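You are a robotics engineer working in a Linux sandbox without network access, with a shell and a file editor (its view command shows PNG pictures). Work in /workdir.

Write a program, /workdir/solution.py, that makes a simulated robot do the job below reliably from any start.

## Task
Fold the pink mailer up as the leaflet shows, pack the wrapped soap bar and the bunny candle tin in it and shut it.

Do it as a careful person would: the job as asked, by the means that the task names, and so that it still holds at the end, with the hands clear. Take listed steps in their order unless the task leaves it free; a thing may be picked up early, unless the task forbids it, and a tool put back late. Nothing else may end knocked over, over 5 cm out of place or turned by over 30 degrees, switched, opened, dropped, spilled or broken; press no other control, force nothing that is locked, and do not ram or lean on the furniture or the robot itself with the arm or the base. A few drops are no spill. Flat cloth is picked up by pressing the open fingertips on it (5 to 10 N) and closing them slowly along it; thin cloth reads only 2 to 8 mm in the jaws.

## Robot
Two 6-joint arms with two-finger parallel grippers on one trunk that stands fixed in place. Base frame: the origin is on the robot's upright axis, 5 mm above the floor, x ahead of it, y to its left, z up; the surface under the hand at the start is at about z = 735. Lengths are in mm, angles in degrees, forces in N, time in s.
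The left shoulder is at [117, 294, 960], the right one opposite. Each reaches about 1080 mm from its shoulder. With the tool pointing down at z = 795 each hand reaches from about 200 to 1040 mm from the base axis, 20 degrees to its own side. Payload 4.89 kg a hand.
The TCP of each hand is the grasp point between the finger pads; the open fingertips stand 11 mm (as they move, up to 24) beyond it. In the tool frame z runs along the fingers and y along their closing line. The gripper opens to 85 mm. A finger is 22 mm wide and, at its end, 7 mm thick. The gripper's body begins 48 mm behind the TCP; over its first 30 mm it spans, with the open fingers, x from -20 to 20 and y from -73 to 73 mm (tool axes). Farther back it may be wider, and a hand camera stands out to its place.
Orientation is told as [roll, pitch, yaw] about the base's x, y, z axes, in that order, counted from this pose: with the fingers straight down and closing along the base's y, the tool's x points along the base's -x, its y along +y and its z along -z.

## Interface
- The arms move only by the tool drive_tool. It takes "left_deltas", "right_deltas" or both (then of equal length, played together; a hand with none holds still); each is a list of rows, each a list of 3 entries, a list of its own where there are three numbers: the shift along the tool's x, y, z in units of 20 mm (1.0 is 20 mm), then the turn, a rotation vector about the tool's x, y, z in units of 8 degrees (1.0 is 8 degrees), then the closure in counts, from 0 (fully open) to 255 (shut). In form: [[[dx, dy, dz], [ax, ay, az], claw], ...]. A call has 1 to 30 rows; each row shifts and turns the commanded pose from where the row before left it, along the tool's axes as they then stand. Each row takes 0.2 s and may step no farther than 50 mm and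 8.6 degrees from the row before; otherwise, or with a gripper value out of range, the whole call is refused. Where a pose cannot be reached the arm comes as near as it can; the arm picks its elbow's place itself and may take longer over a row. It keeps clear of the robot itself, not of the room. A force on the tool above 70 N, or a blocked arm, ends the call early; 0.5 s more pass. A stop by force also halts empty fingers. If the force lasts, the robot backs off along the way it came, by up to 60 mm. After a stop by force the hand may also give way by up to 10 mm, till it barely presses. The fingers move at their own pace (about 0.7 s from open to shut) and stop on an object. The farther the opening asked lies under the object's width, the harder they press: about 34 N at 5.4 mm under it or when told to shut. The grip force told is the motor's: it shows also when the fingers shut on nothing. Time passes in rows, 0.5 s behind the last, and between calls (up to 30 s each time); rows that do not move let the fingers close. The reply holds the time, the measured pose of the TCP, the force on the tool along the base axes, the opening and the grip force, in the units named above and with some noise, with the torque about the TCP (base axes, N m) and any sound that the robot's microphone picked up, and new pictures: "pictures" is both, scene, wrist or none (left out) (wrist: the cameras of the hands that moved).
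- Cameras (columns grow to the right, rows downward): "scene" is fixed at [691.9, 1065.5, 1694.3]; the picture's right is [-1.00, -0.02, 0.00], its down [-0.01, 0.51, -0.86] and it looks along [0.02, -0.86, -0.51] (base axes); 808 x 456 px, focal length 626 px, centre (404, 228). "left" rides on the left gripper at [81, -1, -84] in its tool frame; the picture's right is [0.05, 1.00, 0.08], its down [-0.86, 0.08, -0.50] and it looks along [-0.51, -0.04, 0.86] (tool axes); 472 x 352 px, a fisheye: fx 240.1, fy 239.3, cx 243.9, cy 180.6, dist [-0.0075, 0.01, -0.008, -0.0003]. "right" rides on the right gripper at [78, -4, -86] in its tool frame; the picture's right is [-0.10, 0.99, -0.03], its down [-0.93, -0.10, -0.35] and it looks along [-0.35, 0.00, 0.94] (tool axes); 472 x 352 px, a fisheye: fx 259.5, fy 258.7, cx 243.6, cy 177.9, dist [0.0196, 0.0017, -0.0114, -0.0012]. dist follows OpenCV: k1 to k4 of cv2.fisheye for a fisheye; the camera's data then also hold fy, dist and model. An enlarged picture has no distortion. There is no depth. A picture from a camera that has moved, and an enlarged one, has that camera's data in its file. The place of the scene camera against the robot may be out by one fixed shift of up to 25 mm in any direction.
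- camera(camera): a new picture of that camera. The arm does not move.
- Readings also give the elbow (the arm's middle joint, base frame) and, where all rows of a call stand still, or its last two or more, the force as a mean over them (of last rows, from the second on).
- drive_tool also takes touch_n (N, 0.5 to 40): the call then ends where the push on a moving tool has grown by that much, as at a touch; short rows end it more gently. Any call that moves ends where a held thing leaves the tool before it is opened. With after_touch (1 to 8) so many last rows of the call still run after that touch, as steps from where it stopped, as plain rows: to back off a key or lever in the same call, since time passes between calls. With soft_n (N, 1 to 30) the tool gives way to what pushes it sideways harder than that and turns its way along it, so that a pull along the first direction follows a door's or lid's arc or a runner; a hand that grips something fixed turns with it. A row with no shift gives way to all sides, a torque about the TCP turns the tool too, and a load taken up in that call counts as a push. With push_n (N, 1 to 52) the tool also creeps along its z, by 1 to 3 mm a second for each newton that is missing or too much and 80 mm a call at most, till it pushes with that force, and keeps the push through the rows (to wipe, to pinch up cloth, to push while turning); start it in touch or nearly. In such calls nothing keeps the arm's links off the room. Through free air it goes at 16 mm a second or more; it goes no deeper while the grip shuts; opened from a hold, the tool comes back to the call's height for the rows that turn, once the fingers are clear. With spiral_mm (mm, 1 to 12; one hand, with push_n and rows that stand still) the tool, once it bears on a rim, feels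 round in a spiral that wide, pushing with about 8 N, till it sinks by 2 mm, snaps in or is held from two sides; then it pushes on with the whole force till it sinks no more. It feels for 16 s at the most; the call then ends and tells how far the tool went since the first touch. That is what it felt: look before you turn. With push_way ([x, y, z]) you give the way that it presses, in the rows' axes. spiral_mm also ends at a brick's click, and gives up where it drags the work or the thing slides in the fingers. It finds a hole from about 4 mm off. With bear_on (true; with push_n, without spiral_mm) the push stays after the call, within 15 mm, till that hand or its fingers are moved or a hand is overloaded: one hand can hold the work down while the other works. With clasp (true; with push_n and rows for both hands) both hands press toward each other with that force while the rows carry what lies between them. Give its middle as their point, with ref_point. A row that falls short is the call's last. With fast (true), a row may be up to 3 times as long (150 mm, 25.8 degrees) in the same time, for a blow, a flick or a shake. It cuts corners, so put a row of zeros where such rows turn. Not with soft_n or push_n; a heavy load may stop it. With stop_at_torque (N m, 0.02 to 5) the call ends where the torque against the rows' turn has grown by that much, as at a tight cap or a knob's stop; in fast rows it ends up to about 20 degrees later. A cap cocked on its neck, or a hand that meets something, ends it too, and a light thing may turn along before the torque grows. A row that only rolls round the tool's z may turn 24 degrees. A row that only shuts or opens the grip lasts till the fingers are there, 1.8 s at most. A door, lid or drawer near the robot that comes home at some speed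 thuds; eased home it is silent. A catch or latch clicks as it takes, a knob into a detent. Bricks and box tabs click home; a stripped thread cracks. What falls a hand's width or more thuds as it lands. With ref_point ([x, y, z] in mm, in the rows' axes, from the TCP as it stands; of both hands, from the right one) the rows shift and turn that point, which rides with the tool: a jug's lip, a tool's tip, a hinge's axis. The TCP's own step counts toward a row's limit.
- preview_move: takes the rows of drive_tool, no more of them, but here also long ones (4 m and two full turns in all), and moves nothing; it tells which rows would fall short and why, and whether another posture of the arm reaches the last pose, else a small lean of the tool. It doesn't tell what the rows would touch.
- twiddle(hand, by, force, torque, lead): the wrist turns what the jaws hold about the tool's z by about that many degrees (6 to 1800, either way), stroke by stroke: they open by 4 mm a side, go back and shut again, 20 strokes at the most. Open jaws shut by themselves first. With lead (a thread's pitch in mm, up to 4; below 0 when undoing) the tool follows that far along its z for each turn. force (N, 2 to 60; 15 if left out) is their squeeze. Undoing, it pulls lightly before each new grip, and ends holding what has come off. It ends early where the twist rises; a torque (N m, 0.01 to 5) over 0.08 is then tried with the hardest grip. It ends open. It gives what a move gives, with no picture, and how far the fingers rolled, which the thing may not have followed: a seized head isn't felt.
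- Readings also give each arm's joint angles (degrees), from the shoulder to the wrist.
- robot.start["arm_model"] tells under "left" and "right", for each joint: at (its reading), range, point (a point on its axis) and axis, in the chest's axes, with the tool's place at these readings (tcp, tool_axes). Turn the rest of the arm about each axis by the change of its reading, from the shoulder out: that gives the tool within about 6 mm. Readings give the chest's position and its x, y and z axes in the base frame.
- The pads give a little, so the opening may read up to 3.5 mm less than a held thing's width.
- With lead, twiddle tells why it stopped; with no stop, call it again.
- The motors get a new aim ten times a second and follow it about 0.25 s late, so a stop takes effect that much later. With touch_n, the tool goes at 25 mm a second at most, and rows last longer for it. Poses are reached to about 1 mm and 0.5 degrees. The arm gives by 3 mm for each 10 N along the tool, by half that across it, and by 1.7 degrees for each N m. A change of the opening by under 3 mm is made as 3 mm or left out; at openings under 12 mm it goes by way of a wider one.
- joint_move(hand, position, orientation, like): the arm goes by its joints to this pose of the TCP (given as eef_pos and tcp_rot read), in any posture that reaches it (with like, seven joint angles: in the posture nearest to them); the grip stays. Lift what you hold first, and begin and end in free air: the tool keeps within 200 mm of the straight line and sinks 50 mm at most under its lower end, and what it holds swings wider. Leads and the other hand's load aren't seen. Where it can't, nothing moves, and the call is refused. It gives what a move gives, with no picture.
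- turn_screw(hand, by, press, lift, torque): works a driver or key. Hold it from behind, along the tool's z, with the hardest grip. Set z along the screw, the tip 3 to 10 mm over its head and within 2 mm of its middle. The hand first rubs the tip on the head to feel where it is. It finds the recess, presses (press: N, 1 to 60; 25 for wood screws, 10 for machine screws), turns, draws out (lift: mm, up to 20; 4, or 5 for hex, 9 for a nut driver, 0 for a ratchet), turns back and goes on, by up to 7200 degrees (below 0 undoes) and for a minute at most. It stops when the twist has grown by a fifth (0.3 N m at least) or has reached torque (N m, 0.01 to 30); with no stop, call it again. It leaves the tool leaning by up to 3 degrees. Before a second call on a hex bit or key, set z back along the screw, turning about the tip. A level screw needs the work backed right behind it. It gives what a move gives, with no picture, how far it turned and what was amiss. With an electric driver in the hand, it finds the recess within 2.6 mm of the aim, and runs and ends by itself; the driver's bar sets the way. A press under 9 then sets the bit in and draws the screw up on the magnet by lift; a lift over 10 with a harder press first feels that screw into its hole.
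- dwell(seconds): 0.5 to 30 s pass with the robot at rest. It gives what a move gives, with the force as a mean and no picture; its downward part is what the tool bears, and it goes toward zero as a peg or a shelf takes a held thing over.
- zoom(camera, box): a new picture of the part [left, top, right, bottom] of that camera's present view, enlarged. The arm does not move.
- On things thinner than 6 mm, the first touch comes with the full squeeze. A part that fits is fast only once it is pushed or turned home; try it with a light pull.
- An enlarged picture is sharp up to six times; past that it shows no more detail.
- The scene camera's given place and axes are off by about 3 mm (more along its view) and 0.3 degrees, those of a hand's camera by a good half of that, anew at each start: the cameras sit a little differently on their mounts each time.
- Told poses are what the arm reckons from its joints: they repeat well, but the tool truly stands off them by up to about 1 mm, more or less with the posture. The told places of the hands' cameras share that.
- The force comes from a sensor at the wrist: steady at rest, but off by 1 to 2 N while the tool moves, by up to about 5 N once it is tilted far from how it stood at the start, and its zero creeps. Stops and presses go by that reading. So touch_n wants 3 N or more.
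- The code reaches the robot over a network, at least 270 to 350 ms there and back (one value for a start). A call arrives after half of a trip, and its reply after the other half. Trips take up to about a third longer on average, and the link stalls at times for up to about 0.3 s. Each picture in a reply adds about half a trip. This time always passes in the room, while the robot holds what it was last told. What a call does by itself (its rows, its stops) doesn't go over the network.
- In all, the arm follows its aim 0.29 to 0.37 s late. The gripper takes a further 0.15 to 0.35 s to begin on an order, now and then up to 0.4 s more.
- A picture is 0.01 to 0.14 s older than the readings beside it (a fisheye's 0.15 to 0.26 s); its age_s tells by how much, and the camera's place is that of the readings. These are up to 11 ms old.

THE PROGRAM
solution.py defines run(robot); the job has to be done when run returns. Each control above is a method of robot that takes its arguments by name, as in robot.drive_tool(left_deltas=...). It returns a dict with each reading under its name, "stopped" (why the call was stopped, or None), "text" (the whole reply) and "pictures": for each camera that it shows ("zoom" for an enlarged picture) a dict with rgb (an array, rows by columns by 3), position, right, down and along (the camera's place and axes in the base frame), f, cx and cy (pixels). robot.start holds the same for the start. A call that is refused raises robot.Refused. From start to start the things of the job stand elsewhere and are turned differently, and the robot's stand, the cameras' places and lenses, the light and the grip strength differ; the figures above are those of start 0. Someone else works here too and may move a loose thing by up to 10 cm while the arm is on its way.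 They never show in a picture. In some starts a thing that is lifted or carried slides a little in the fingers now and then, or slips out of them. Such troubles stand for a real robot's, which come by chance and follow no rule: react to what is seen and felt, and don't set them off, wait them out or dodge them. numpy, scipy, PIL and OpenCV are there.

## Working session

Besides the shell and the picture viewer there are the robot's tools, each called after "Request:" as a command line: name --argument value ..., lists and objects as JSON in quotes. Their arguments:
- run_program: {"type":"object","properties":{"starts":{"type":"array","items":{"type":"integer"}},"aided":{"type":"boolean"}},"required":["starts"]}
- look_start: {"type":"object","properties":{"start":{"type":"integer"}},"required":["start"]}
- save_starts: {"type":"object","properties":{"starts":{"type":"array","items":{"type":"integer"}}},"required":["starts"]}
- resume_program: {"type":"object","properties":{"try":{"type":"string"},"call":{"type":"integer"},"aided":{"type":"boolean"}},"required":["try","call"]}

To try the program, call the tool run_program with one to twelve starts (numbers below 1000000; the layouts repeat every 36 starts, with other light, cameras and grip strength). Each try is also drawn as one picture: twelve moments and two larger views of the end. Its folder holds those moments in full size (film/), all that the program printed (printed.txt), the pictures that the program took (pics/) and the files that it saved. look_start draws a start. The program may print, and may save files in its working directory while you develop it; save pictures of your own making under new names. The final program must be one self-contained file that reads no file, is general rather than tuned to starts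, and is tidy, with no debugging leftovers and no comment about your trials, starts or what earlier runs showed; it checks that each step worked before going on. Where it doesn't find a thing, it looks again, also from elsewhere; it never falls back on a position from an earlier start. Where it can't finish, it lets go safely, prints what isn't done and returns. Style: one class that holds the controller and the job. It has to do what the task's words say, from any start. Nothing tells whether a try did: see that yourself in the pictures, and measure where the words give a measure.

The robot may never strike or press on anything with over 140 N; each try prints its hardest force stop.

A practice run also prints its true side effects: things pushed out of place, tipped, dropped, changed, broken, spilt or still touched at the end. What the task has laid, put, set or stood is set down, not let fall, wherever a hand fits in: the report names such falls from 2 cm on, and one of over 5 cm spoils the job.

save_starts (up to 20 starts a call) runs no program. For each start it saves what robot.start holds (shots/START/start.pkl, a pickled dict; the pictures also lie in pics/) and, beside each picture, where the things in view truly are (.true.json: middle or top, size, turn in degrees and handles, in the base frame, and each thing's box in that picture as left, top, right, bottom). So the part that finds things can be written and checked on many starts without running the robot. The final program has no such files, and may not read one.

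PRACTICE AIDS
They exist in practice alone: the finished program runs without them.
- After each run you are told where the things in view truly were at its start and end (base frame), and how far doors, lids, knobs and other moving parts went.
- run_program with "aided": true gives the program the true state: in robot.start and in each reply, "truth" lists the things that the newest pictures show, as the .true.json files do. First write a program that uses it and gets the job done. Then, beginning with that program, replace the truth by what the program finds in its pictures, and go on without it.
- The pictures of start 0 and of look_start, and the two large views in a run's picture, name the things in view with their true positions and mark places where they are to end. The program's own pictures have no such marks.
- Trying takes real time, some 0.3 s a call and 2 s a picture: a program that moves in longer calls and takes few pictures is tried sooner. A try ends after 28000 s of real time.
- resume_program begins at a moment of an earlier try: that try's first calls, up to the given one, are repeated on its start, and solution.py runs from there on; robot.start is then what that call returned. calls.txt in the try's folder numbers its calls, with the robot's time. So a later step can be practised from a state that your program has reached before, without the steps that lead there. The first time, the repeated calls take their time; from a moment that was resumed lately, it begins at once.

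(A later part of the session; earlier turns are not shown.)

Request:
run_program --starts '[245,247,235,233,216,220,224,226]' --aided true

```text
start 245: the program ran to its end; ended at 372 s after 143 calls; force stops 0; side effects: gift mailer left inner is still touched; picture: runs/053_start245/film.png
truly, at the start (base frame, mm): pink mailer middle [504.0, -307.0, 747.0], turned -158.0 degrees; wrapped soap bar middle [804.0, -122.0, 757.0], turned 91.0 degrees; pink mailer inside top [506.0, -311.0, 749.0], turned -158.0 degrees; bunny candle tin middle [394.0, -602.0, 755.0], turned 154.0 degrees; pink mailer right back ear middle [431.0, -425.0, 747.0], turned to 0.0 degrees (shut 90.0, open 0.0); pink mailer right lid wing middle [469.0, -499.0, 747.0], turned to 0.0 degrees (shut 90.0, open 0.0); pink mailer right wall top middle [356.0, -367.0, 747.0], turned to -0.0 degrees (shut 90.0, open 0.0); pink mailer right outer wall middle [388.0, -354.0, 747.0], turned to -0.0 degrees (shut 90.0, open 0.0); pink mailer right inner wall middle [325.0, -380.0, 747.0], turned to -0.0 degrees (shut 90.0, open 0.0); pink mailer back wall middle [535.0, -384.0, 747.0], turned to -0.0 degrees (shut 90.0, open 0.0); pink mailer lid middle [566.0, -459.0, 747.0], turned to -0.0 degrees (shut 90.0, open 0.0); pink mailer left front ear middle [577.0, -189.0, 747.0], turned to -0.0 degrees (shut 90.0, open 0.0); pink mailer right front ear middle [369.0, -274.0, 747.0], turned to -0.0 degrees (shut 90.0, open 0.0); striped carousel roof middle [646.0, 106.0, 772.0], turned -83.0 degrees; pink mailer tuck flap middle [596.0, -531.0, 747.0], turned to -0.0 degrees (shut 90.0, open 0.0); pink mailer front wall middle [473.0, -230.0, 747.0], turned to 0.0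 degrees (shut 90.0, open 0.0)
truly, at the end (base frame, mm): pink mailer middle [492.0, -203.0, 747.0], turned -99.0 degrees; wrapped soap bar middle [852.0, -73.0, 757.0], turned 112.0 degrees; pink mailer inside top [496.0, -203.0, 749.0], turned -99.0 degrees; bunny candle tin middle [394.0, -602.0, 755.0], turned 154.0 degrees; pink mailer left wall top middle [517.0, -45.0, 747.0], turned to -0.7 degrees (shut 90.0, open 0.0); pink mailer left inner wall middle [523.0, -11.0, 747.0], turned to 0.8 degrees (shut 90.0, open 0.0); pink mailer left outer wall middle [512.0, -79.0, 747.0], turned to 0.0 degrees (shut 90.0, open 0.0); pink mailer right front ear middle [420.0, -305.0, 777.0], turned to -4.1 degrees (shut 90.0, open 0.0); pink mailer left front ear middle [455.0, -83.0, 777.0], turned to -4.1 degrees (shut 90.0, open 0.0); pink mailer left back ear middle [569.0, -101.0, 776.0], turned to -2.1 degrees (shut 90.0, open 0.0); pink mailer right wall top middle [467.0, -360.0, 748.0], turned to -0.0 degrees (shut 90.0, open 0.0); pink mailer right outer wall middle [472.0, -326.0, 747.0], turned to 0.1 degrees (shut 90.0, open 0.0); pink mailer right inner wall middle [461.0, -394.0, 748.0], turned to -0.0 degrees (shut 90.0, open 0.0); pink mailer left lid wing middle [588.0, -111.0, 857.0], turned to 0.2 degrees (shut 90.0, open 0.0); pink mailer right back ear middle [515.0, -296.0, 782.0], turned to 92.3 degrees (shut 90.0, open 0.0); pink mailer front wall middle [439.0, -194.0, 779.0], turned to 86.0 degrees (shut 90.0, open 0.0)
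truly, parts that move: pink mailer right back ear turns from 90 (shut) to 0 (open) degrees: 0 at the start, -16.1 to 156.6 on the way, 92.3 at the end; pink mailer right lid wing turns from 90 (shut) to 0 (open) degrees: 0 at the start, 0 to 0.1 on the way, 0.1 at the end; pink mailer right wall top turns from 90 (shut) to 0 (open) degrees: -0 at the start, -0 to -0 on the way, -0 at the end; pink mailer right outer wall turns from 90 (shut) to 0 (open) degrees: -0 at the start, -0 to 0.2 on the way, 0.1 at the end; pink mailer right inner wall turns from 90 (shut) to 0 (open) degrees: -0 at the start, -0 to -0 on the way, -0 at the end; pink mailer back wall turns from 90 (shut) to 0 (open) degrees: -0 at the start, -0 to 145 on the way, 75 at the end; pink mailer lid turns from 90 (shut) to 0 (open) degrees: -0 at the start, -0 to 11.4 on the way, 0.6 at the end; pink mailer left front ear turns from 90 (shut) to 0 (open) degrees: -0 at the start, -17.5 to -0 on the way, -4.1 at the end
Could not fold the right ears in: a move was stopped (out of reach).
Could not fold the right ears in: a move was stopped (out of reach).

start 247: the program ran to its end; ended at 791 s after 290 calls; force stops 0; side effects: none; picture: runs/053_start247/film.png
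truly, at the start (base frame, mm): pink mailer middle [825.0, -307.0, 749.0], turned 26.0 degrees; wrapped soap bar middle [754.0, 50.0, 758.0], turned -47.0 degrees; pink mailer inside top [823.0, -304.0, 751.0], turned 26.0 degrees; bunny candle tin middle [914.0, -518.0, 757.0], turned 69.0 degrees; pink mailer left inner wall middle [652.0, -394.0, 749.0], turned to -0.0 degrees (shut 90.0, open 0.0); pink mailer left wall top middle [682.0, -378.0, 749.0], turned to -0.0 degrees (shut 90.0, open 0.0); pink mailer tuck flap middle [717.0, -90.0, 749.0], turned to -0.0 degrees (shut 90.0, open 0.0); pink mailer left outer wall middle [713.0, -363.0, 749.0], turned to -0.0 degrees (shut 90.0, open 0.0); pink mailer left back ear middle [688.0, -284.0, 749.0], turned to 0.0 degrees (shut 90.0, open 0.0); pink mailer left lid wing middle [658.0, -207.0, 749.0], turned to 0.0 degrees (shut 90.0, open 0.0); pink mailer lid middle [752.0, -160.0, 749.0], turned to -0.0 degrees (shut 90.0, open 0.0); pink mailer left front ear middle [761.0, -430.0, 749.0], turned to -0.0 degrees (shut 90.0, open 0.0)
truly, at the end (base frame, mm): pink mailer right wall top middle [559.0, -205.0, 812.0], turned to 93.1 degrees (shut 90.0, open 0.0); pink mailer left wall top middle [566.0, -25.0, 812.0], turned to 93.4 degrees (shut 90.0, open 0.0); pink mailer right lid wing middle [561.0, -195.0, 787.0], turned to 94.7 degrees (shut 90.0, open 0.0); pink mailer left lid wing middle [568.0, -34.0, 787.0], turned to 93.5 degrees (shut 90.0, open 0.0); pink mailer right outer wall middle [559.0, -208.0, 781.0], turned to 89.6 degrees (shut 90.0, open 0.0); pink mailer left outer wall middle [567.0, -21.0, 781.0], turned to 89.6 degrees (shut 90.0, open 0.0); pink mailer right inner wall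 middle [559.0, -201.0, 781.0], turned to 86.3 degrees (shut 90.0, open 0.0); pink mailer left inner wall middle [566.0, -28.0, 781.0], turned to 85.9 degrees (shut 90.0, open 0.0); pink mailer lid middle [563.0, -115.0, 810.0], turned to 91.4 degrees (shut 90.0, open 0.0); pink mailer front wall middle [511.0, -113.0, 781.0], turned to 89.2 degrees (shut 90.0, open 0.0); pink mailer tuck flap middle [514.0, -113.0, 780.0], turned to 88.2 degrees (shut 90.0, open 0.0); pink mailer back wall middle [614.0, -117.0, 781.0], turned to 91.2 degrees (shut 90.0, open 0.0)
truly, parts that move: pink mailer left inner wall turns from 90 (shut) to 0 (open) degrees: -0 at the start, -0 to 129.7 on the way, 85.9 at the end; pink mailer left wall top turns from 90 (shut) to 0 (open) degrees: -0 at the start, -0.8 to 94.7 on the way, 93.4 at the end; pink mailer tuck flap turns from 90 (shut) to 0 (open) degrees: -0 at the start, -0 to 116.9 on the way, 88.2 at the end; pink mailer left outer wall turns from 90 (shut) to 0 (open) degrees: -0 at the start, -0.1 to 90.5 on the way, 89.6 at the end; pink mailer left back ear turns from 90 (shut) to 0 (open) degrees: 0 at the start, -36.5 to 157.3 on the way, 89.5 at the end; pink mailer left lid wing turns from 90 (shut) to 0 (open) degrees: 0 at the start, 0 to 162 on the way, 93.5 at the end; pink mailer lid turns from 90 (shut) to 0 (open) degrees: -0 at the start, -2.6 to 91.5 on the way, 91.4 at the end; pink mailer left front ear turns from 90 (shut) to 0 (open) degrees: -0 at the start, -28.8 to 158.6 on the way, 89.4 at the end
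The mailer is packed and shut.

start 235: the program ran to its end; ended at 868 s after 318 calls; force stops 0; side effects: none; picture: runs/053_start235/film.png
truly, at the start (base frame, mm): pink mailer middle [640.0, -447.0, 749.0], turned 58.0 degrees; wrapped soap bar middle [705.0, -681.0, 759.0], turned 6.0 degrees; pink mailer inside top [636.0, -445.0, 750.0], turned 58.0 degrees; bunny candle tin middle [691.0, -198.0, 756.0], turned 23.0 degrees; pink mailer left inner wall middle [537.0, -612.0, 749.0], turned to -0.0 degrees (shut 90.0, open 0.0); pink mailer left wall top middle [555.0, -583.0, 749.0], turned to -0.0 degrees (shut 90.0, open 0.0); pink mailer left back ear middle [511.0, -500.0, 749.0], turned to 0.0 degrees (shut 90.0, open 0.0); pink mailer left outer wall middle [573.0, -553.0, 749.0], turned to -0.0 degrees (shut 90.0, open 0.0); pink mailer left lid wing middle [445.0, -449.0, 749.0], turned to 0.0 degrees (shut 90.0, open 0.0); pink mailer left front ear middle [649.0, -586.0, 749.0], turned to -0.0 degrees (shut 90.0, open 0.0); pink mailer back wall middle [569.0, -403.0, 749.0], turned to -0.0 degrees (shut 90.0, open 0.0); pink mailer lid middle [500.0, -360.0, 749.0], turned to -0.0 degrees (shut 90.0, open 0.0); pink mailer right lid wing middle [556.0, -271.0, 749.0], turned to 0.0 degrees (shut 90.0, open 0.0); striped carousel roof middle [775.0, 147.0, 770.0], turned -79.0 degrees; pink mailer front wall middle [710.0, -491.0, 749.0], turned to 0.0 degrees (shut 90.0, open 0.0); pink mailer tuck flap middle [434.0, -319.0, 749.0], turned to -0.0 degrees (shut 90.0, open 0.0)
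truly, at the end (base frame, mm): pink mailer right wall top middle [498.0, -283.0, 812.0], turned to 92.7 degrees (shut 90.0, open 0.0); pink mailer left wall top middle [525.0, -104.0, 812.0], turned to 93.5 degrees (shut 90.0, open 0.0); pink mailer right lid wing middle [501.0, -273.0, 787.0], turned to 94.2 degrees (shut 90.0, open 0.0); pink mailer left lid wing middle [525.0, -114.0, 787.0], turned to 93.3 degrees (shut 90.0, open 0.0); pink mailer right outer wall middle [498.0, -286.0, 781.0], turned to 89.6 degrees (shut 90.0, open 0.0); pink mailer right inner wall middle [499.0, -279.0, 781.0], turned to 86.6 degrees (shut 90.0, open 0.0); pink mailer left outer wall middle [525.0, -101.0, 781.0], turned to 89.6 degrees (shut 90.0, open 0.0); pink mailer left inner wall middle [524.0, -108.0, 781.0], turned to 85.9 degrees (shut 90.0, open 0.0); pink mailer lid middle [512.0, -194.0, 810.0], turned to 91.4 degrees (shut 90.0, open 0.0); pink mailer front wall middle [460.0, -186.0, 780.0], turned to 89.2 degrees (shut 90.0, open 0.0); pink mailer back wall middle [562.0, -201.0, 781.0], turned to 91.2 degrees (shut 90.0, open 0.0); striped carousel roof middle [775.0, 147.0, 770.0], turned -79.0 degrees
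truly, parts that move: pink mailer left inner wall turns from 90 (shut) to 0 (open) degrees: -0 at the start, -0 to 133.5 on the way, 85.9 at the end; pink mailer left wall top turns from 90 (shut) to 0 (open) degrees: -0 at the start, -0.8 to 94.9 on the way, 93.5 at the end; pink mailer left back ear turns from 90 (shut) to 0 (open) degrees: 0 at the start, -45.6 to 156.9 on the way, 89.5 at the end; pink mailer left outer wall turns from 90 (shut) to 0 (open) degrees: -0 at the start, -0.2 to 90.5 on the way, 89.6 at the end; pink mailer left lid wing turns from 90 (shut) to 0 (open) degrees: 0 at the start, 0 to 163.9 on the way, 93.3 at the end; pink mailer left front ear turns from 90 (shut) to 0 (open) degrees: -0 at the start, -29.8 to 159.5 on the way, 89.4 at the end; pink mailer back wall turns from 90 (shut) to 0 (open) degrees: -0 at the start, -0 to 152.6 on the way, 91.2 at the end; pink mailer lid turns from 90 (shut) to 0 (open) degrees: -0 at the start, -3.8 to 91.4 on the way, 91.4 at the end
Could not pack the soap: the load has slipped out of the jaws.
The mailer is packed and shut.

start 233: the program ran to its end; ended at 763 s after 285 calls; force stops 0; side effects: none; picture: runs/053_start233/film.png
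truly, at the start (base frame, mm): pink mailer middle [752.0, -99.0, 748.0], turned 16.0 degrees; wrapped soap bar middle [865.0, -448.0, 756.0], turned 116.0 degrees; pink mailer inside top [751.0, -95.0, 749.0], turned 16.0 degrees; bunny candle tin middle [1039.0, 91.0, 756.0], turned -164.0 degrees; pink mailer left inner wall middle [566.0, -154.0, 748.0], turned to -0.0 degrees (shut 90.0, open 0.0); pink mailer left wall top middle [598.0, -144.0, 748.0], turned to -0.0 degrees (shut 90.0, open 0.0); pink mailer left front ear middle [667.0, -209.0, 748.0], turned to -0.0 degrees (shut 90.0, open 0.0); pink mailer left outer wall middle [632.0, -134.0, 748.0], turned to -0.0 degrees (shut 90.0, open 0.0); pink mailer left back ear middle [621.0, -52.0, 748.0], turned to 0.0 degrees (shut 90.0, open 0.0); pink mailer front wall middle [775.0, -179.0, 748.0], turned to 0.0 degrees (shut 90.0, open 0.0)
truly, at the end (base frame, mm): pink mailer left wall top middle [565.0, 41.0, 811.0], turned to 93.1 degrees (shut 90.0, open 0.0); pink mailer right wall top middle [562.0, -139.0, 811.0], turned to 92.8 degrees (shut 90.0, open 0.0); pink mailer left lid wing middle [567.0, 31.0, 786.0], turned to 95.0 degrees (shut 90.0, open 0.0); pink mailer right lid wing middle [564.0, -130.0, 786.0], turned to 93.5 degrees (shut 90.0, open 0.0); pink mailer left outer wall middle [565.0, 44.0, 780.0], turned to 89.6 degrees (shut 90.0, open 0.0); pink mailer right outer wall middle [562.0, -143.0, 780.0], turned to 89.6 degrees (shut 90.0, open 0.0); pink mailer left inner wall middle [565.0, 37.0, 780.0], turned to 86.2 degrees (shut 90.0, open 0.0); pink mailer right inner wall middle [562.0, -135.0, 780.0], turned to 86.5 degrees (shut 90.0, open 0.0); pink mailer lid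 middle [564.0, -49.0, 809.0], turned to 91.4 degrees (shut 90.0, open 0.0); pink mailer front wall middle [512.0, -48.0, 779.0], turned to 89.2 degrees (shut 90.0, open 0.0); pink mailer back wall middle [615.0, -50.0, 779.0], turned to 91.2 degrees (shut 90.0, open 0.0)
truly, parts that move: pink mailer left inner wall turns from 90 (shut) to 0 (open) degrees: -0 at the start, -0 to 138.7 on the way, 86.2 at the end; pink mailer left wall top turns from 90 (shut) to 0 (open) degrees: -0 at the start, -0.8 to 94.4 on the way, 93.1 at the end; pink mailer left front ear turns from 90 (shut) to 0 (open) degrees: -0 at the start, -28.9 to 158.6 on the way, 89.4 at the end; pink mailer left outer wall turns from 90 (shut) to 0 (open) degrees: -0 at the start, -0.1 to 90.5 on the way, 89.6 at the end; pink mailer left back ear turns from 90 (shut) to 0 (open) degrees: 0 at the start, -29.5 to 157.1 on the way, 89.5 at the end; pink mailer front wall turns from 90 (shut) to 0 (open) degrees: 0 at the start, 0 to 149.1 on the way, 89.2 at the end; pink mailer tuck flap turns from 90 (shut) to 0 (open) degrees: -0 at the start, -0 to 119.5 on the way, 88.2 at the end; pink mailer back wall turns from 90 (shut) to 0 (open) degrees: -0 at the start, -0 to 149 on the way, 91.2 at the end
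The mailer is packed and shut.

start 216: the program ran to its end; ended at 772 s after 302 calls; force stops 0; side effects: none; picture: runs/053_start216/film.png
truly, at the start (base frame, mm): pink mailer middle [690.0, -296.0, 736.0], turned 119.0 degrees; wrapped soap bar middle [683.0, -604.0, 745.0], turned 40.0 degrees; pink mailer inside top [687.0, -298.0, 738.0], turned 119.0 degrees; bunny candle tin middle [845.0, -77.0, 744.0], turned 120.0 degrees; pink mailer tuck flap middle [479.0, -414.0, 736.0], turned to -0.0 degrees (shut 90.0, open 0.0); pink mailer left lid wing middle [598.0, -468.0, 736.0], turned to 0.0 degrees (shut 90.0, open 0.0); pink mailer lid middle [546.0, -376.0, 736.0], turned to -0.0 degrees (shut 90.0, open 0.0); pink mailer right lid wing middle [495.0, -284.0, 736.0], turned to 0.0 degrees (shut 90.0, open 0.0); pink mailer left back ear middle [674.0, -434.0, 736.0], turned to 0.0 degrees (shut 90.0, open 0.0); pink mailer back wall middle [617.0, -337.0, 736.0], turned to -0.0 degrees (shut 90.0, open 0.0); pink mailer right back ear middle [564.0, -238.0, 736.0], turned to 0.0 degrees (shut 90.0, open 0.0); pink mailer left outer wall middle [751.0, -405.0, 736.0], turned to -0.0 degrees (shut 90.0, open 0.0); pink mailer left wall top middle [768.0, -436.0, 736.0], turned to -0.0 degrees (shut 90.0, open 0.0); pink mailer left inner wall middle [784.0, -465.0, 736.0], turned to -0.0 degrees (shut 90.0, open 0.0)
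truly, at the end (base frame, mm): pink mailer middle [552.0, -202.0, 736.0], turned -104.0 degrees; wrapped soap bar middle [564.0, -168.0, 748.0], turned 166.0 degrees; pink mailer inside top [556.0, -203.0, 738.0], turned -104.0 degrees; bunny candle tin middle [545.0, -238.0, 747.0], turned 167.0 degrees; pink mailer tuck flap middle [587.0, -211.0, 922.0], turned to 35.1 degrees (shut 90.0, open 0.0); pink mailer lid middle [602.0, -215.0, 849.0], turned to 0.5 degrees (shut 90.0, open 0.0); pink mailer left lid wing middle [627.0, -112.0, 849.0], turned to 0.9 degrees (shut 90.0, open 0.0); pink mailer right lid wing middle [577.0, -317.0, 849.0], turned to 0.1 degrees (shut 90.0, open 0.0); pink mailer left wall top middle [573.0, -115.0, 799.0], turned to 93.2 degrees (shut 90.0, open 0.0); pink mailer right wall top middle [530.0, -290.0, 799.0], turned to 92.2 degrees (shut 90.0, open 0.0); pink mailer back wall middle [602.0, -215.0, 768.0], turned to 89.5 degrees (shut 90.0, open 0.0); pink mailer left inner wall middle [572.0, -118.0, 768.0], turned to 86.1 degrees (shut 90.0, open 0.0); pink mailer left outer wall middle [574.0, -111.0, 768.0], turned to 89.6 degrees (shut 90.0, open 0.0); pink mailer front wall middle [501.0, -190.0, 768.0], turned to 89.4 degrees (shut 90.0, open 0.0); pink mailer right inner wall middle [531.0, -286.0, 768.0], turned to 87.1 degrees (shut 90.0, open 0.0); pink mailer right outer wall middle [529.0, -293.0, 768.0], turned to 89.6 degrees (shut 90.0, open 0.0)
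truly, parts that move: pink mailer tuck flap turns from 90 (shut) to 0 (open) degrees: -0 at the start, -0 to 74 on the way, 35.1 at the end; pink mailer left lid wing turns from 90 (shut) to 0 (open) degrees: 0 at the start, 0 to 1 on the way, 0.9 at the end; pink mailer lid turns from 90 (shut) to 0 (open) degrees: -0 at the start, -0 to 11 on the way, 0.5 at the end; pink mailer right lid wing turns from 90 (shut) to 0 (open) degrees: 0 at the start, 0 to 0.1 on the way, 0.1 at the end; pink mailer left back ear turns from 90 (shut) to 0 (open) degrees: 0 at the start, -19 to 156.8 on the way, 89.4 at the end; pink mailer back wall turns from 90 (shut) to 0 (open) degrees: -0 at the start, -0.1 to 146 on the way, 89.5 at the end; pink mailer right back ear turns from 90 (shut) to 0 (open) degrees: 0 at the start, -19 to 157.3 on the way, 89.4 at the end; pink mailer left outer wall turns from 90 (shut) to 0 (open) degrees: -0 at the start, -0.1 to 90.5 on the way, 89.6 at the end
Could not pack the tin: the tin is not in the mailer.
Could not pack the tin: the tin was not found.

start 220: the program ran to its end; ended at 851 s after 317 calls; force stops 1, the hardest at 70 N; side effects: none; picture: runs/053_start220/film.png
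truly, at the start (base frame, mm): pink mailer middle [591.0, 77.0, 732.0], turned -81.0 degrees; wrapped soap bar middle [876.0, -35.0, 742.0], turned -132.0 degrees; pink mailer inside top [595.0, 78.0, 734.0], turned -81.0 degrees; bunny candle tin middle [723.0, 304.0, 740.0], turned 104.0 degrees; striped carousel roof middle [556.0, 483.0, 753.0], turned -97.0 degrees; pink mailer right inner wall middle [622.0, -114.0, 732.0], turned to -0.0 degrees (shut 90.0, open 0.0); pink mailer left inner wall middle [560.0, 268.0, 732.0], turned to -0.0 degrees (shut 90.0, open 0.0); pink mailer right wall top middle [616.0, -81.0, 732.0], turned to -0.0 degrees (shut 90.0, open 0.0); pink mailer right front ear middle [528.0, -47.0, 732.0], turned to -0.0 degrees (shut 90.0, open 0.0); pink mailer right outer wall middle [611.0, -46.0, 732.0], turned to -0.0 degrees (shut 90.0, open 0.0); pink mailer left wall top middle [565.0, 235.0, 732.0], turned to -0.0 degrees (shut 90.0, open 0.0); pink mailer left back ear middle [653.0, 201.0, 732.0], turned to 0.0 degrees (shut 90.0, open 0.0); carousel ceiling plate middle [737.0, 567.0, 742.0], turned -129.0 degrees; pink mailer left lid wing middle [736.0, 207.0, 732.0], turned to 0.0 degrees (shut 90.0, open 0.0); pink mailer left outer wall middle [571.0, 200.0, 732.0], turned to -0.0 degrees (shut 90.0, open 0.0); flowered carousel column middle [530.0, 625.0, 782.0], turned -98.0 degrees
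truly, at the end (base frame, mm): pink mailer right wall top middle [480.0, -77.0, 795.0], turned to 91.7 degrees (shut 90.0, open 0.0); pink mailer left wall top middle [441.0, 99.0, 795.0], turned to 93.0 degrees (shut 90.0, open 0.0); pink mailer right lid wing middle [479.0, -67.0, 770.0], turned to 95.2 degrees (shut 90.0, open 0.0); pink mailer left lid wing middle [445.0, 89.0, 770.0], turned to 94.8 degrees (shut 90.0, open 0.0); pink mailer right outer wall middle [481.0, -80.0, 764.0], turned to 89.6 degrees (shut 90.0, open 0.0); pink mailer right inner wall middle [479.0, -73.0, 764.0], turned to 87.6 degrees (shut 90.0, open 0.0); pink mailer left outer wall middle [440.0, 102.0, 764.0], turned to 89.6 degrees (shut 90.0, open 0.0); pink mailer left inner wall middle [442.0, 95.0, 764.0], turned to 86.3 degrees (shut 90.0, open 0.0); pink mailer lid middle [461.0, 11.0, 793.0], turned to 91.4 degrees (shut 90.0, open 0.0); pink mailer front wall middle [410.0, 0.0, 764.0], turned to 89.2 degrees (shut 90.0, open 0.0); pink mailer back wall middle [510.0, 22.0, 764.0], turned to 91.2 degrees (shut 90.0, open 0.0)
truly, parts that move: pink mailer right inner wall turns from 90 (shut) to 0 (open) degrees: -0 at the start, -0 to 130.6 on the way, 87.6 at the end; pink mailer left inner wall turns from 90 (shut) to 0 (open) degrees: -0 at the start, -0 to 129.6 on the way, 86.3 at the end; pink mailer right wall top turns from 90 (shut) to 0 (open) degrees: -0 at the start, -0.8 to 94.4 on the way, 91.7 at the end; pink mailer right front ear turns from 90 (shut) to 0 (open) degrees: -0 at the start, -31.4 to 159.6 on the way, 89.4 at the end; pink mailer right outer wall turns from 90 (shut) to 0 (open) degrees: -0 at the start, -0 to 90.5 on the way, 89.6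 at the end; pink mailer left wall top turns from 90 (shut) to 0 (open) degrees: -0 at the start, -0.8 to 94.9 on the way, 93 at the end; pink mailer left back ear turns from 90 (shut) to 0 (open) degrees: 0 at the start, -30.1 to 156.2 on the way, 89.5 at the end; pink mailer left lid wing turns from 90 (shut) to 0 (open) degrees: 0 at the start, -0.1 to 166.4 on the way, 94.8 at the end
Could not roll the right side wall in: a move was stopped (stopped in row 7 (left hand): the force on the tool passed its limit at 70 N (the readings are from after the stop); the commanded pose is now the measured one).
Could not pack the tin: the tin is not in the jaws.
The mailer is packed and shut.

start 224: the program ran to its end; ended at 777 s after 290 calls; force stops 0; side effects: none; picture: runs/053_start224/film.png
truly, at the start (base frame, mm): pink mailer middle [691.0, -68.0, 745.0], turned -45.0 degrees; wrapped soap bar middle [870.0, -388.0, 754.0], turned -72.0 degrees; pink mailer inside top [694.0, -65.0, 747.0], turned -45.0 degrees; bunny candle tin middle [856.0, 205.0, 753.0], turned 110.0 degrees; pink mailer left inner wall middle [553.0, 69.0, 745.0], turned to -0.0 degrees (shut 90.0, open 0.0); pink mailer left wall top middle [578.0, 45.0, 745.0], turned to -0.0 degrees (shut 90.0, open 0.0); striped carousel roof middle [718.0, 357.0, 768.0], turned -40.0 degrees; pink mailer left back ear middle [669.0, 69.0, 745.0], turned to 0.0 degrees (shut 90.0, open 0.0); pink mailer left lid wing middle [732.0, 123.0, 745.0], turned to 0.0 degrees (shut 90.0, open 0.0); pink mailer left outer wall middle [602.0, 20.0, 745.0], turned to -0.0 degrees (shut 90.0, open 0.0); pink mailer front wall middle [632.0, -127.0, 745.0], turned to 0.0 degrees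 (shut 90.0, open 0.0); pink mailer right front ear middle [713.0, -205.0, 745.0], turned to -0.0 degrees (shut 90.0, open 0.0); pink mailer left front ear middle [553.0, -46.0, 745.0], turned to -0.0 degrees (shut 90.0, open 0.0); flowered carousel column middle [625.0, 536.0, 795.0], turned -35.0 degrees; pink mailer back wall middle [749.0, -9.0, 745.0], turned to -0.0 degrees (shut 90.0, open 0.0); pink mailer right outer wall middle [779.0, -156.0, 745.0], turned to -0.0 degrees (shut 90.0, open 0.0)
truly, at the end (base frame, mm): pink mailer right wall top middle [510.0, -127.0, 808.0], turned to 93.4 degrees (shut 90.0, open 0.0); pink mailer left wall top middle [495.0, 53.0, 808.0], turned to 93.3 degrees (shut 90.0, open 0.0); pink mailer right lid wing middle [511.0, -117.0, 783.0], turned to 94.2 degrees (shut 90.0, open 0.0); pink mailer left lid wing middle [497.0, 43.0, 783.0], turned to 93.9 degrees (shut 90.0, open 0.0); pink mailer right outer wall middle [510.0, -130.0, 777.0], turned to 89.6 degrees (shut 90.0, open 0.0); pink mailer left outer wall middle [495.0, 56.0, 777.0], turned to 89.6 degrees (shut 90.0, open 0.0); pink mailer right inner wall middle [510.0, -123.0, 777.0], turned to 85.9 degrees (shut 90.0, open 0.0); pink mailer left inner wall middle [495.0, 49.0, 777.0], turned to 86.0 degrees (shut 90.0, open 0.0); pink mailer lid middle [503.0, -37.0, 806.0], turned to 91.4 degrees (shut 90.0, open 0.0); pink mailer front wall middle [451.0, -41.0, 777.0], turned to 89.3 degrees (shut 90.0, open 0.0); pink mailer back wall middle [553.0, -33.0, 777.0], turned to 91.1 degrees (shut 90.0, open 0.0); striped carousel roof middle [718.0, 357.0, 768.0], turned -40.0 degrees
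truly, parts that move: pink mailer left inner wall turns from 90 (shut) to 0 (open) degrees: -0 at the start, -0 to 130.8 on the way, 86 at the end; pink mailer left wall top turns from 90 (shut) to 0 (open) degrees: -0 at the start, -0.8 to 94.8 on the way, 93.3 at the end; pink mailer left back ear turns from 90 (shut) to 0 (open) degrees: 0 at the start, -20.1 to 154.9 on the way, 89.5 at the end; pink mailer left lid wing turns from 90 (shut) to 0 (open) degrees: 0 at the start, 0 to 165 on the way, 93.9 at the end; pink mailer left outer wall turns from 90 (shut) to 0 (open) degrees: -0 at the start, -0.2 to 90.5 on the way, 89.6 at the end; pink mailer front wall turns from 90 (shut) to 0 (open) degrees: 0 at the start, 0 to 147.4 on the way, 89.3 at the end; pink mailer right front ear turns from 90 (shut) to 0 (open) degrees: -0 at the start, -22.2 to 160.2 on the way, 89.4 at the end; pink mailer left front ear turns from 90 (shut) to 0 (open) degrees: -0 at the start, -22.2 to 160.9 on the way, 89.4 at the end
Could not move the mailer to a free spot: the tin is not in the jaws.
The mailer is packed and shut.

start 226: the program ran to its end; ended at 836 s after 321 calls; force stops 0; side effects: none; picture: runs/053_start226/film.png
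truly, at the start (base frame, mm): pink mailer middle [671.0, -468.0, 748.0], turned 63.0 degrees; wrapped soap bar middle [712.0, -105.0, 756.0], turned 107.0 degrees; pink mailer inside top [668.0, -466.0, 750.0], turned 63.0 degrees; bunny candle tin middle [809.0, -690.0, 756.0], turned -17.0 degrees; pink mailer left lid wing middle [477.0, -486.0, 748.0], turned to 0.0 degrees (shut 90.0, open 0.0); pink mailer tuck flap middle [456.0, -357.0, 748.0], turned to -0.0 degrees (shut 90.0, open 0.0); pink mailer lid middle [525.0, -393.0, 748.0], turned to -0.0 degrees (shut 90.0, open 0.0); pink mailer left back ear middle [547.0, -531.0, 748.0], turned to 0.0 degrees (shut 90.0, open 0.0); pink mailer back wall middle [598.0, -430.0, 748.0], turned to -0.0 degrees (shut 90.0, open 0.0); pink mailer right lid wing middle [574.0, -299.0, 748.0], turned to 0.0 degrees (shut 90.0, open 0.0); pink mailer left outer wall middle [614.0, -579.0, 748.0], turned to -0.0 degrees (shut 90.0, open 0.0); pink mailer left wall top middle [598.0, -610.0, 748.0], turned to -0.0 degrees (shut 90.0, open 0.0); pink mailer left inner wall middle [582.0, -640.0, 748.0], turned to -0.0 degrees (shut 90.0, open 0.0); pink mailer right back ear middle [651.0, -331.0, 748.0], turned to 0.0 degrees (shut 90.0, open 0.0); pink mailer left front ear middle [692.0, -606.0, 748.0], turned to -0.0 degrees (shut 90.0, open 0.0); pink mailer right outer wall middle [729.0, -357.0, 748.0], turned to -0.0 degrees (shut 90.0, open 0.0)
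truly, at the end (base frame, mm): pink mailer right wall top middle [508.0, -285.0, 811.0], turned to 92.7 degrees (shut 90.0, open 0.0); pink mailer left wall top middle [510.0, -105.0, 811.0], turned to 92.8 degrees (shut 90.0, open 0.0); pink mailer right lid wing middle [510.0, -275.0, 786.0], turned to 93.8 degrees (shut 90.0, open 0.0); pink mailer left lid wing middle [511.0, -114.0, 786.0], turned to 93.8 degrees (shut 90.0, open 0.0); pink mailer right outer wall middle [508.0, -288.0, 780.0], turned to 89.6 degrees (shut 90.0, open 0.0); pink mailer right inner wall middle [508.0, -281.0, 780.0], turned to 86.6 degrees (shut 90.0, open 0.0); pink mailer left outer wall middle [510.0, -101.0, 780.0], turned to 89.6 degrees (shut 90.0, open 0.0); pink mailer left inner wall middle [510.0, -108.0, 780.0], turned to 86.6 degrees (shut 90.0, open 0.0); pink mailer lid middle [509.0, -195.0, 809.0], turned to 91.4 degrees (shut 90.0, open 0.0); pink mailer front wall middle [457.0, -194.0, 779.0], turned to 89.2 degrees (shut 90.0, open 0.0); pink mailer back wall middle [560.0, -195.0, 780.0], turned to 91.2 degrees (shut 90.0, open 0.0); striped carousel roof middle [811.0, 76.0, 771.0], turned -119.0 degrees
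truly, parts that move: pink mailer left lid wing turns from 90 (shut) to 0 (open) degrees: 0 at the start, -0.1 to 163.9 on the way, 93.8 at the end; pink mailer tuck flap turns from 90 (shut) to 0 (open) degrees: -0 at the start, -0 to 118.2 on the way, 88.2 at the end; pink mailer lid turns from 90 (shut) to 0 (open) degrees: -0 at the start, -3.8 to 91.5 on the way, 91.4 at the end; pink mailer left back ear turns from 90 (shut) to 0 (open) degrees: 0 at the start, -41.6 to 156.5 on the way, 89.5 at the end; pink mailer back wall turns from 90 (shut) to 0 (open) degrees: -0 at the start, -0 to 151.6 on the way, 91.2 at the end; pink mailer right lid wing turns from 90 (shut) to 0 (open) degrees: 0 at the start, 0 to 164.9 on the way, 93.8 at the end; pink mailer left outer wall turns from 90 (shut) to 0 (open) degrees: -0 at the start, -0 to 90.5 on the way, 89.6 at the end; pink mailer left wall top turns from 90 (shut) to 0 (open) degrees: -0 at the start, -0.8 to 94 on the way, 92.8 at the end
The mailer is packed and shut.
```

```bash
cd /workdir && ./S 053; ./L 245 6 | head -60
```

```text
## 053_start216  spot 27 [ 553.7 -201.8 737.6 -102. ] [205. 570.] 1
FAIL 12 ('the tin is not in the mailer')
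FAIL 12 ('the tin was not found')
FAIL 12 ('the tin was not found')
END t770 P@[-1.3 0.1 1.2] y-0.4 t0 bw=90 fw=89 lbe=89 liw=86 low=90 lwt=93 riw=87 rwt=92 tf=35
## 053_start220  spot 9 [475.8 7.9 727.9 -76. ] [145. 510.] 1
FAIL 8 ('a move was stopped (stopped in row 7 (left hand): the force on the tool passed its limit at 70 N (the readings are from after the stop); the commanded pose is now the measured one)')
FAIL 12 ('the tin is not in the jaws')
END t850 P@[0.7 0.5 1. ] y0.3 t0 lfe=89 liw=86 llw=95 low=90 lwt=93 l=91 rbe=90 rfe=89 riw=88 rlw=95 row=90 rwt=92
## 053_start224  spot 32 [492.7 -36.1 746.6 -87.5] [105. 530.] 1
FAIL 2 ('the tin is not in the jaws')
END t776 P@[ 0.7 -0.4 1.5] y0.1 t0 lfe=89 liw=86 llw=94 low=90 lwt=93 l=91 rbe=90 rfe=89 riw=86 rlw=94 row=90 rwt=93
## 053_start226  spot 0 [ 516.3 -198. 743. -90. ] [125. 590.] 1
END t835 P@[ 1.8 -0.5 1.2] y-0.5 t0 lfe=89 liw=87 llw=94 low=90 lwt=93 l=91 rbe=90 rfe=89 riw=87 rlw=94 row=90 rwt=93
## 053_start233  spot 32 [578.7 -55.4 740.7 -90. ] [105. 530.] 1
END t762 P@[-2.1 -0.5 1.3] y-0.2 t0 lbe=90 lfe=89 liw=86 llw=95 low=90 lwt=93 l=91 rfe=89 riw=86 rlw=94 row=90 rwt=93
## 053_start235  spot 1 [ 522. -197.8 744.8 -97. ] [185. 550.] 1
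FAIL 10 ('the load has slipped out of the jaws')
END t867 P@[0.9 0.2 2. ] y0.3 t0 lfe=89 liw=86 llw=93 low=90 lwt=94 l=91 rbe=90 rfe=89 riw=87 rlw=94 row=90 rwt=93
## 053_start245  spot -33 [ 500.4 -204.7 746.1 -98. ] [265. 590.] 1
FAIL 6 ('a move was stopped (out of reach)')
FAIL 6 ('a move was stopped (out of reach)')
FAIL 6 ('a move was stopped (out of reach)')
END t372 P@[-0.4 -1. 0.6] y0.3 t0 fw=86 lbe=-2 lfe=-4 rbe=92 rfe=-4
## 053_start247  spot 12 [ 572. -113.3 746. -90. ] [ 85. 510.] 1
END t790 P@[0.8 1.2 2.1] y0.8 t0 lfe=89 liw=86 llw=94 low=90 lwt=93 l=91 rbe=90 rfe=89 riw=86 rlw=95 row=90 rwt=93
## /workdir/runs/053_start245
== 6 fold the right ears in #0 call 93 t243 cpu11 [496. -206.8 746.4 -99.5]
#96 hold:706 l e[1 2 13] F[-1 -4 28] o85 
#97 hold:711 l e[1 3 21] F[0 -5 46] o85 
 scan bk 85.7819359684115
 scan ft 87
 fit#98 n1 q0.88 bk:86 ft:89 | P@[-0.9 -1.4 0.6] y0.4 t0 bw=85 fw=86 lbe=-2 lfe=-4 tf=34
#102 fold_ears:1272 r e[0 -1 0] F[2 -1 0] o0 bw=79 rbe=156 
#103 fold_ears:1273 r e[0 -1 0] F[1 0 0] o0 rbe=89 
 !! ["right hand out of reach, approached as far as the arm can: row 3 (row 3: the arm would meet the robot's body; short by 25.0 mm and 0.0 degrees)"]
#105 fold_ears:1271 r e[0 0 0] F[1 0 0] o0 ROOM-9
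FAIL 6 RuntimeError('a move was stopped (out of reach)')
#106 withdraw:734 r e[0 0 0] F[1 0 -1] o0 ROOM-1
#108 withdraw:734 l e[0 -4 -4] F[0 -1 0] o85 P@[-2.9 -3.7 0.6] y0.5 t0 
#109 rise:679 l e[0 -4 -3] F[-1 -1 0] o85 
#110 gather:698 r e[0 1 0] F[1 1 0] o85 l e[1 -4 -4] F[0 -1 -1] o85 
 scan bk 80.61781786072524
 scan ft 87
 scan rbe 93
 scan rfe -6
 fit#112 n2 q0.93 bk:81 ft:88 | P@[-1.6 -1.3 0.6] y0.4 t0 fw=86 lbe=-2 lfe=-4 rbe=89 rfe=-4 tf=34
== 6 fold the right ears in #1 call 112 t290 cpu13 [494. -204.8 746.4 -99.4]
#115 hold:706 l e[0 0 13] F[1 -4 31] o85 
#116 hold:711 l e[0 2 20] F[0 -3 44] o85 
 scan bk 80.34469855866828
 scan ft 87
 fit#117 n1 q0.84 bk:80 ft:89 | P@[-0.3 -1. 0.6] y0.5 t0 bw=79 fw=86 lbe=-2 lfe=-4 tf=34
#121 fold_ears:1272 r e[0 0 -1] F[3 -1 0] o0 bw=76 rbe=156 
#122 fold_ears:1273 r e[-1 0 -1] F[1 0 -1] o0 rbe=92 
 !! ["right hand out of reach, approached as far as the arm can: row 3 (row 3: the arm would meet the robot's body; short by 28.0 mm and 0.0 degrees)"]
#124 fold_ears:1271 r e[0 0 0] F[2 0 0] o0 ROOM-10
FAIL 6 RuntimeError('a move was stopped (out of reach)')
#125 withdraw:734 r e[0 0 0] F[2 0 0] o0 ROOM-1
#127 withdraw:734 l e[0 -2 -4] F[0 -1 0] o85 P@[-2.2 -2.8 0.6] y0.5 t0 
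#128 rise:679 l e[1 -1 -4] F[0 -1 0] o85 
#129 gather:698 r e[0 1 1] F[1 0 0] o85 l e[1 -1 -4] F[0 -1 0] o85 
 scan bk 76.89846532154054
 scan ft 87
 scan rbe 96
 scan rfe -6
 fit#131 n2 q0.94 bk:77 ft:88 | P@[-1.5 -1.3 0.6] y0.3 t0 fw=86 lbe=-2 lfe=-4 rbe=92 rfe=-4 tf=34
== 6 fold the right ears in #2 call 131 t338 cpu16 [493. -203.7 746.4 -99.3]
#134 hold:706 l e[0 0 13] F[-2 -6 31] o85 
#135 hold:711 l e[1 2 19] F[0 -3 44] o85 
 scan bk 76.78037073883316
 scan ft 87
 fit#136 n1 q0.84 bk:77 ft:89 | P@[-0.3 -1. 0.6] y0.2 t0 bw=76 fw=86 lbe=-2 lfe=-4 tf=34
#140 fold_ears:1272 r e[1 0 0] F[2 -1 0] o0 rbe=155 
#141 fold_ears:1273 r e[0 -1 -1] F[1 0 0] o0 rbe=92 
 !! ["right hand out of reach, approached as far as the arm can: row 3 (row 3: the arm would meet the robot's body; short by 30.0 mm and 0.0 degrees)"]
#143 fold_ears:1271 r e[0 0 0] F[1 0 -1] o0 ROOM-11
FAIL 6 RuntimeError('a move was stopped (out of reach)')
END t372 P@[-0.4 -1. 0.6] y0.3 t0 fw=86 lbe=-2 lfe=-4 rbe=92 rfe=-4
```

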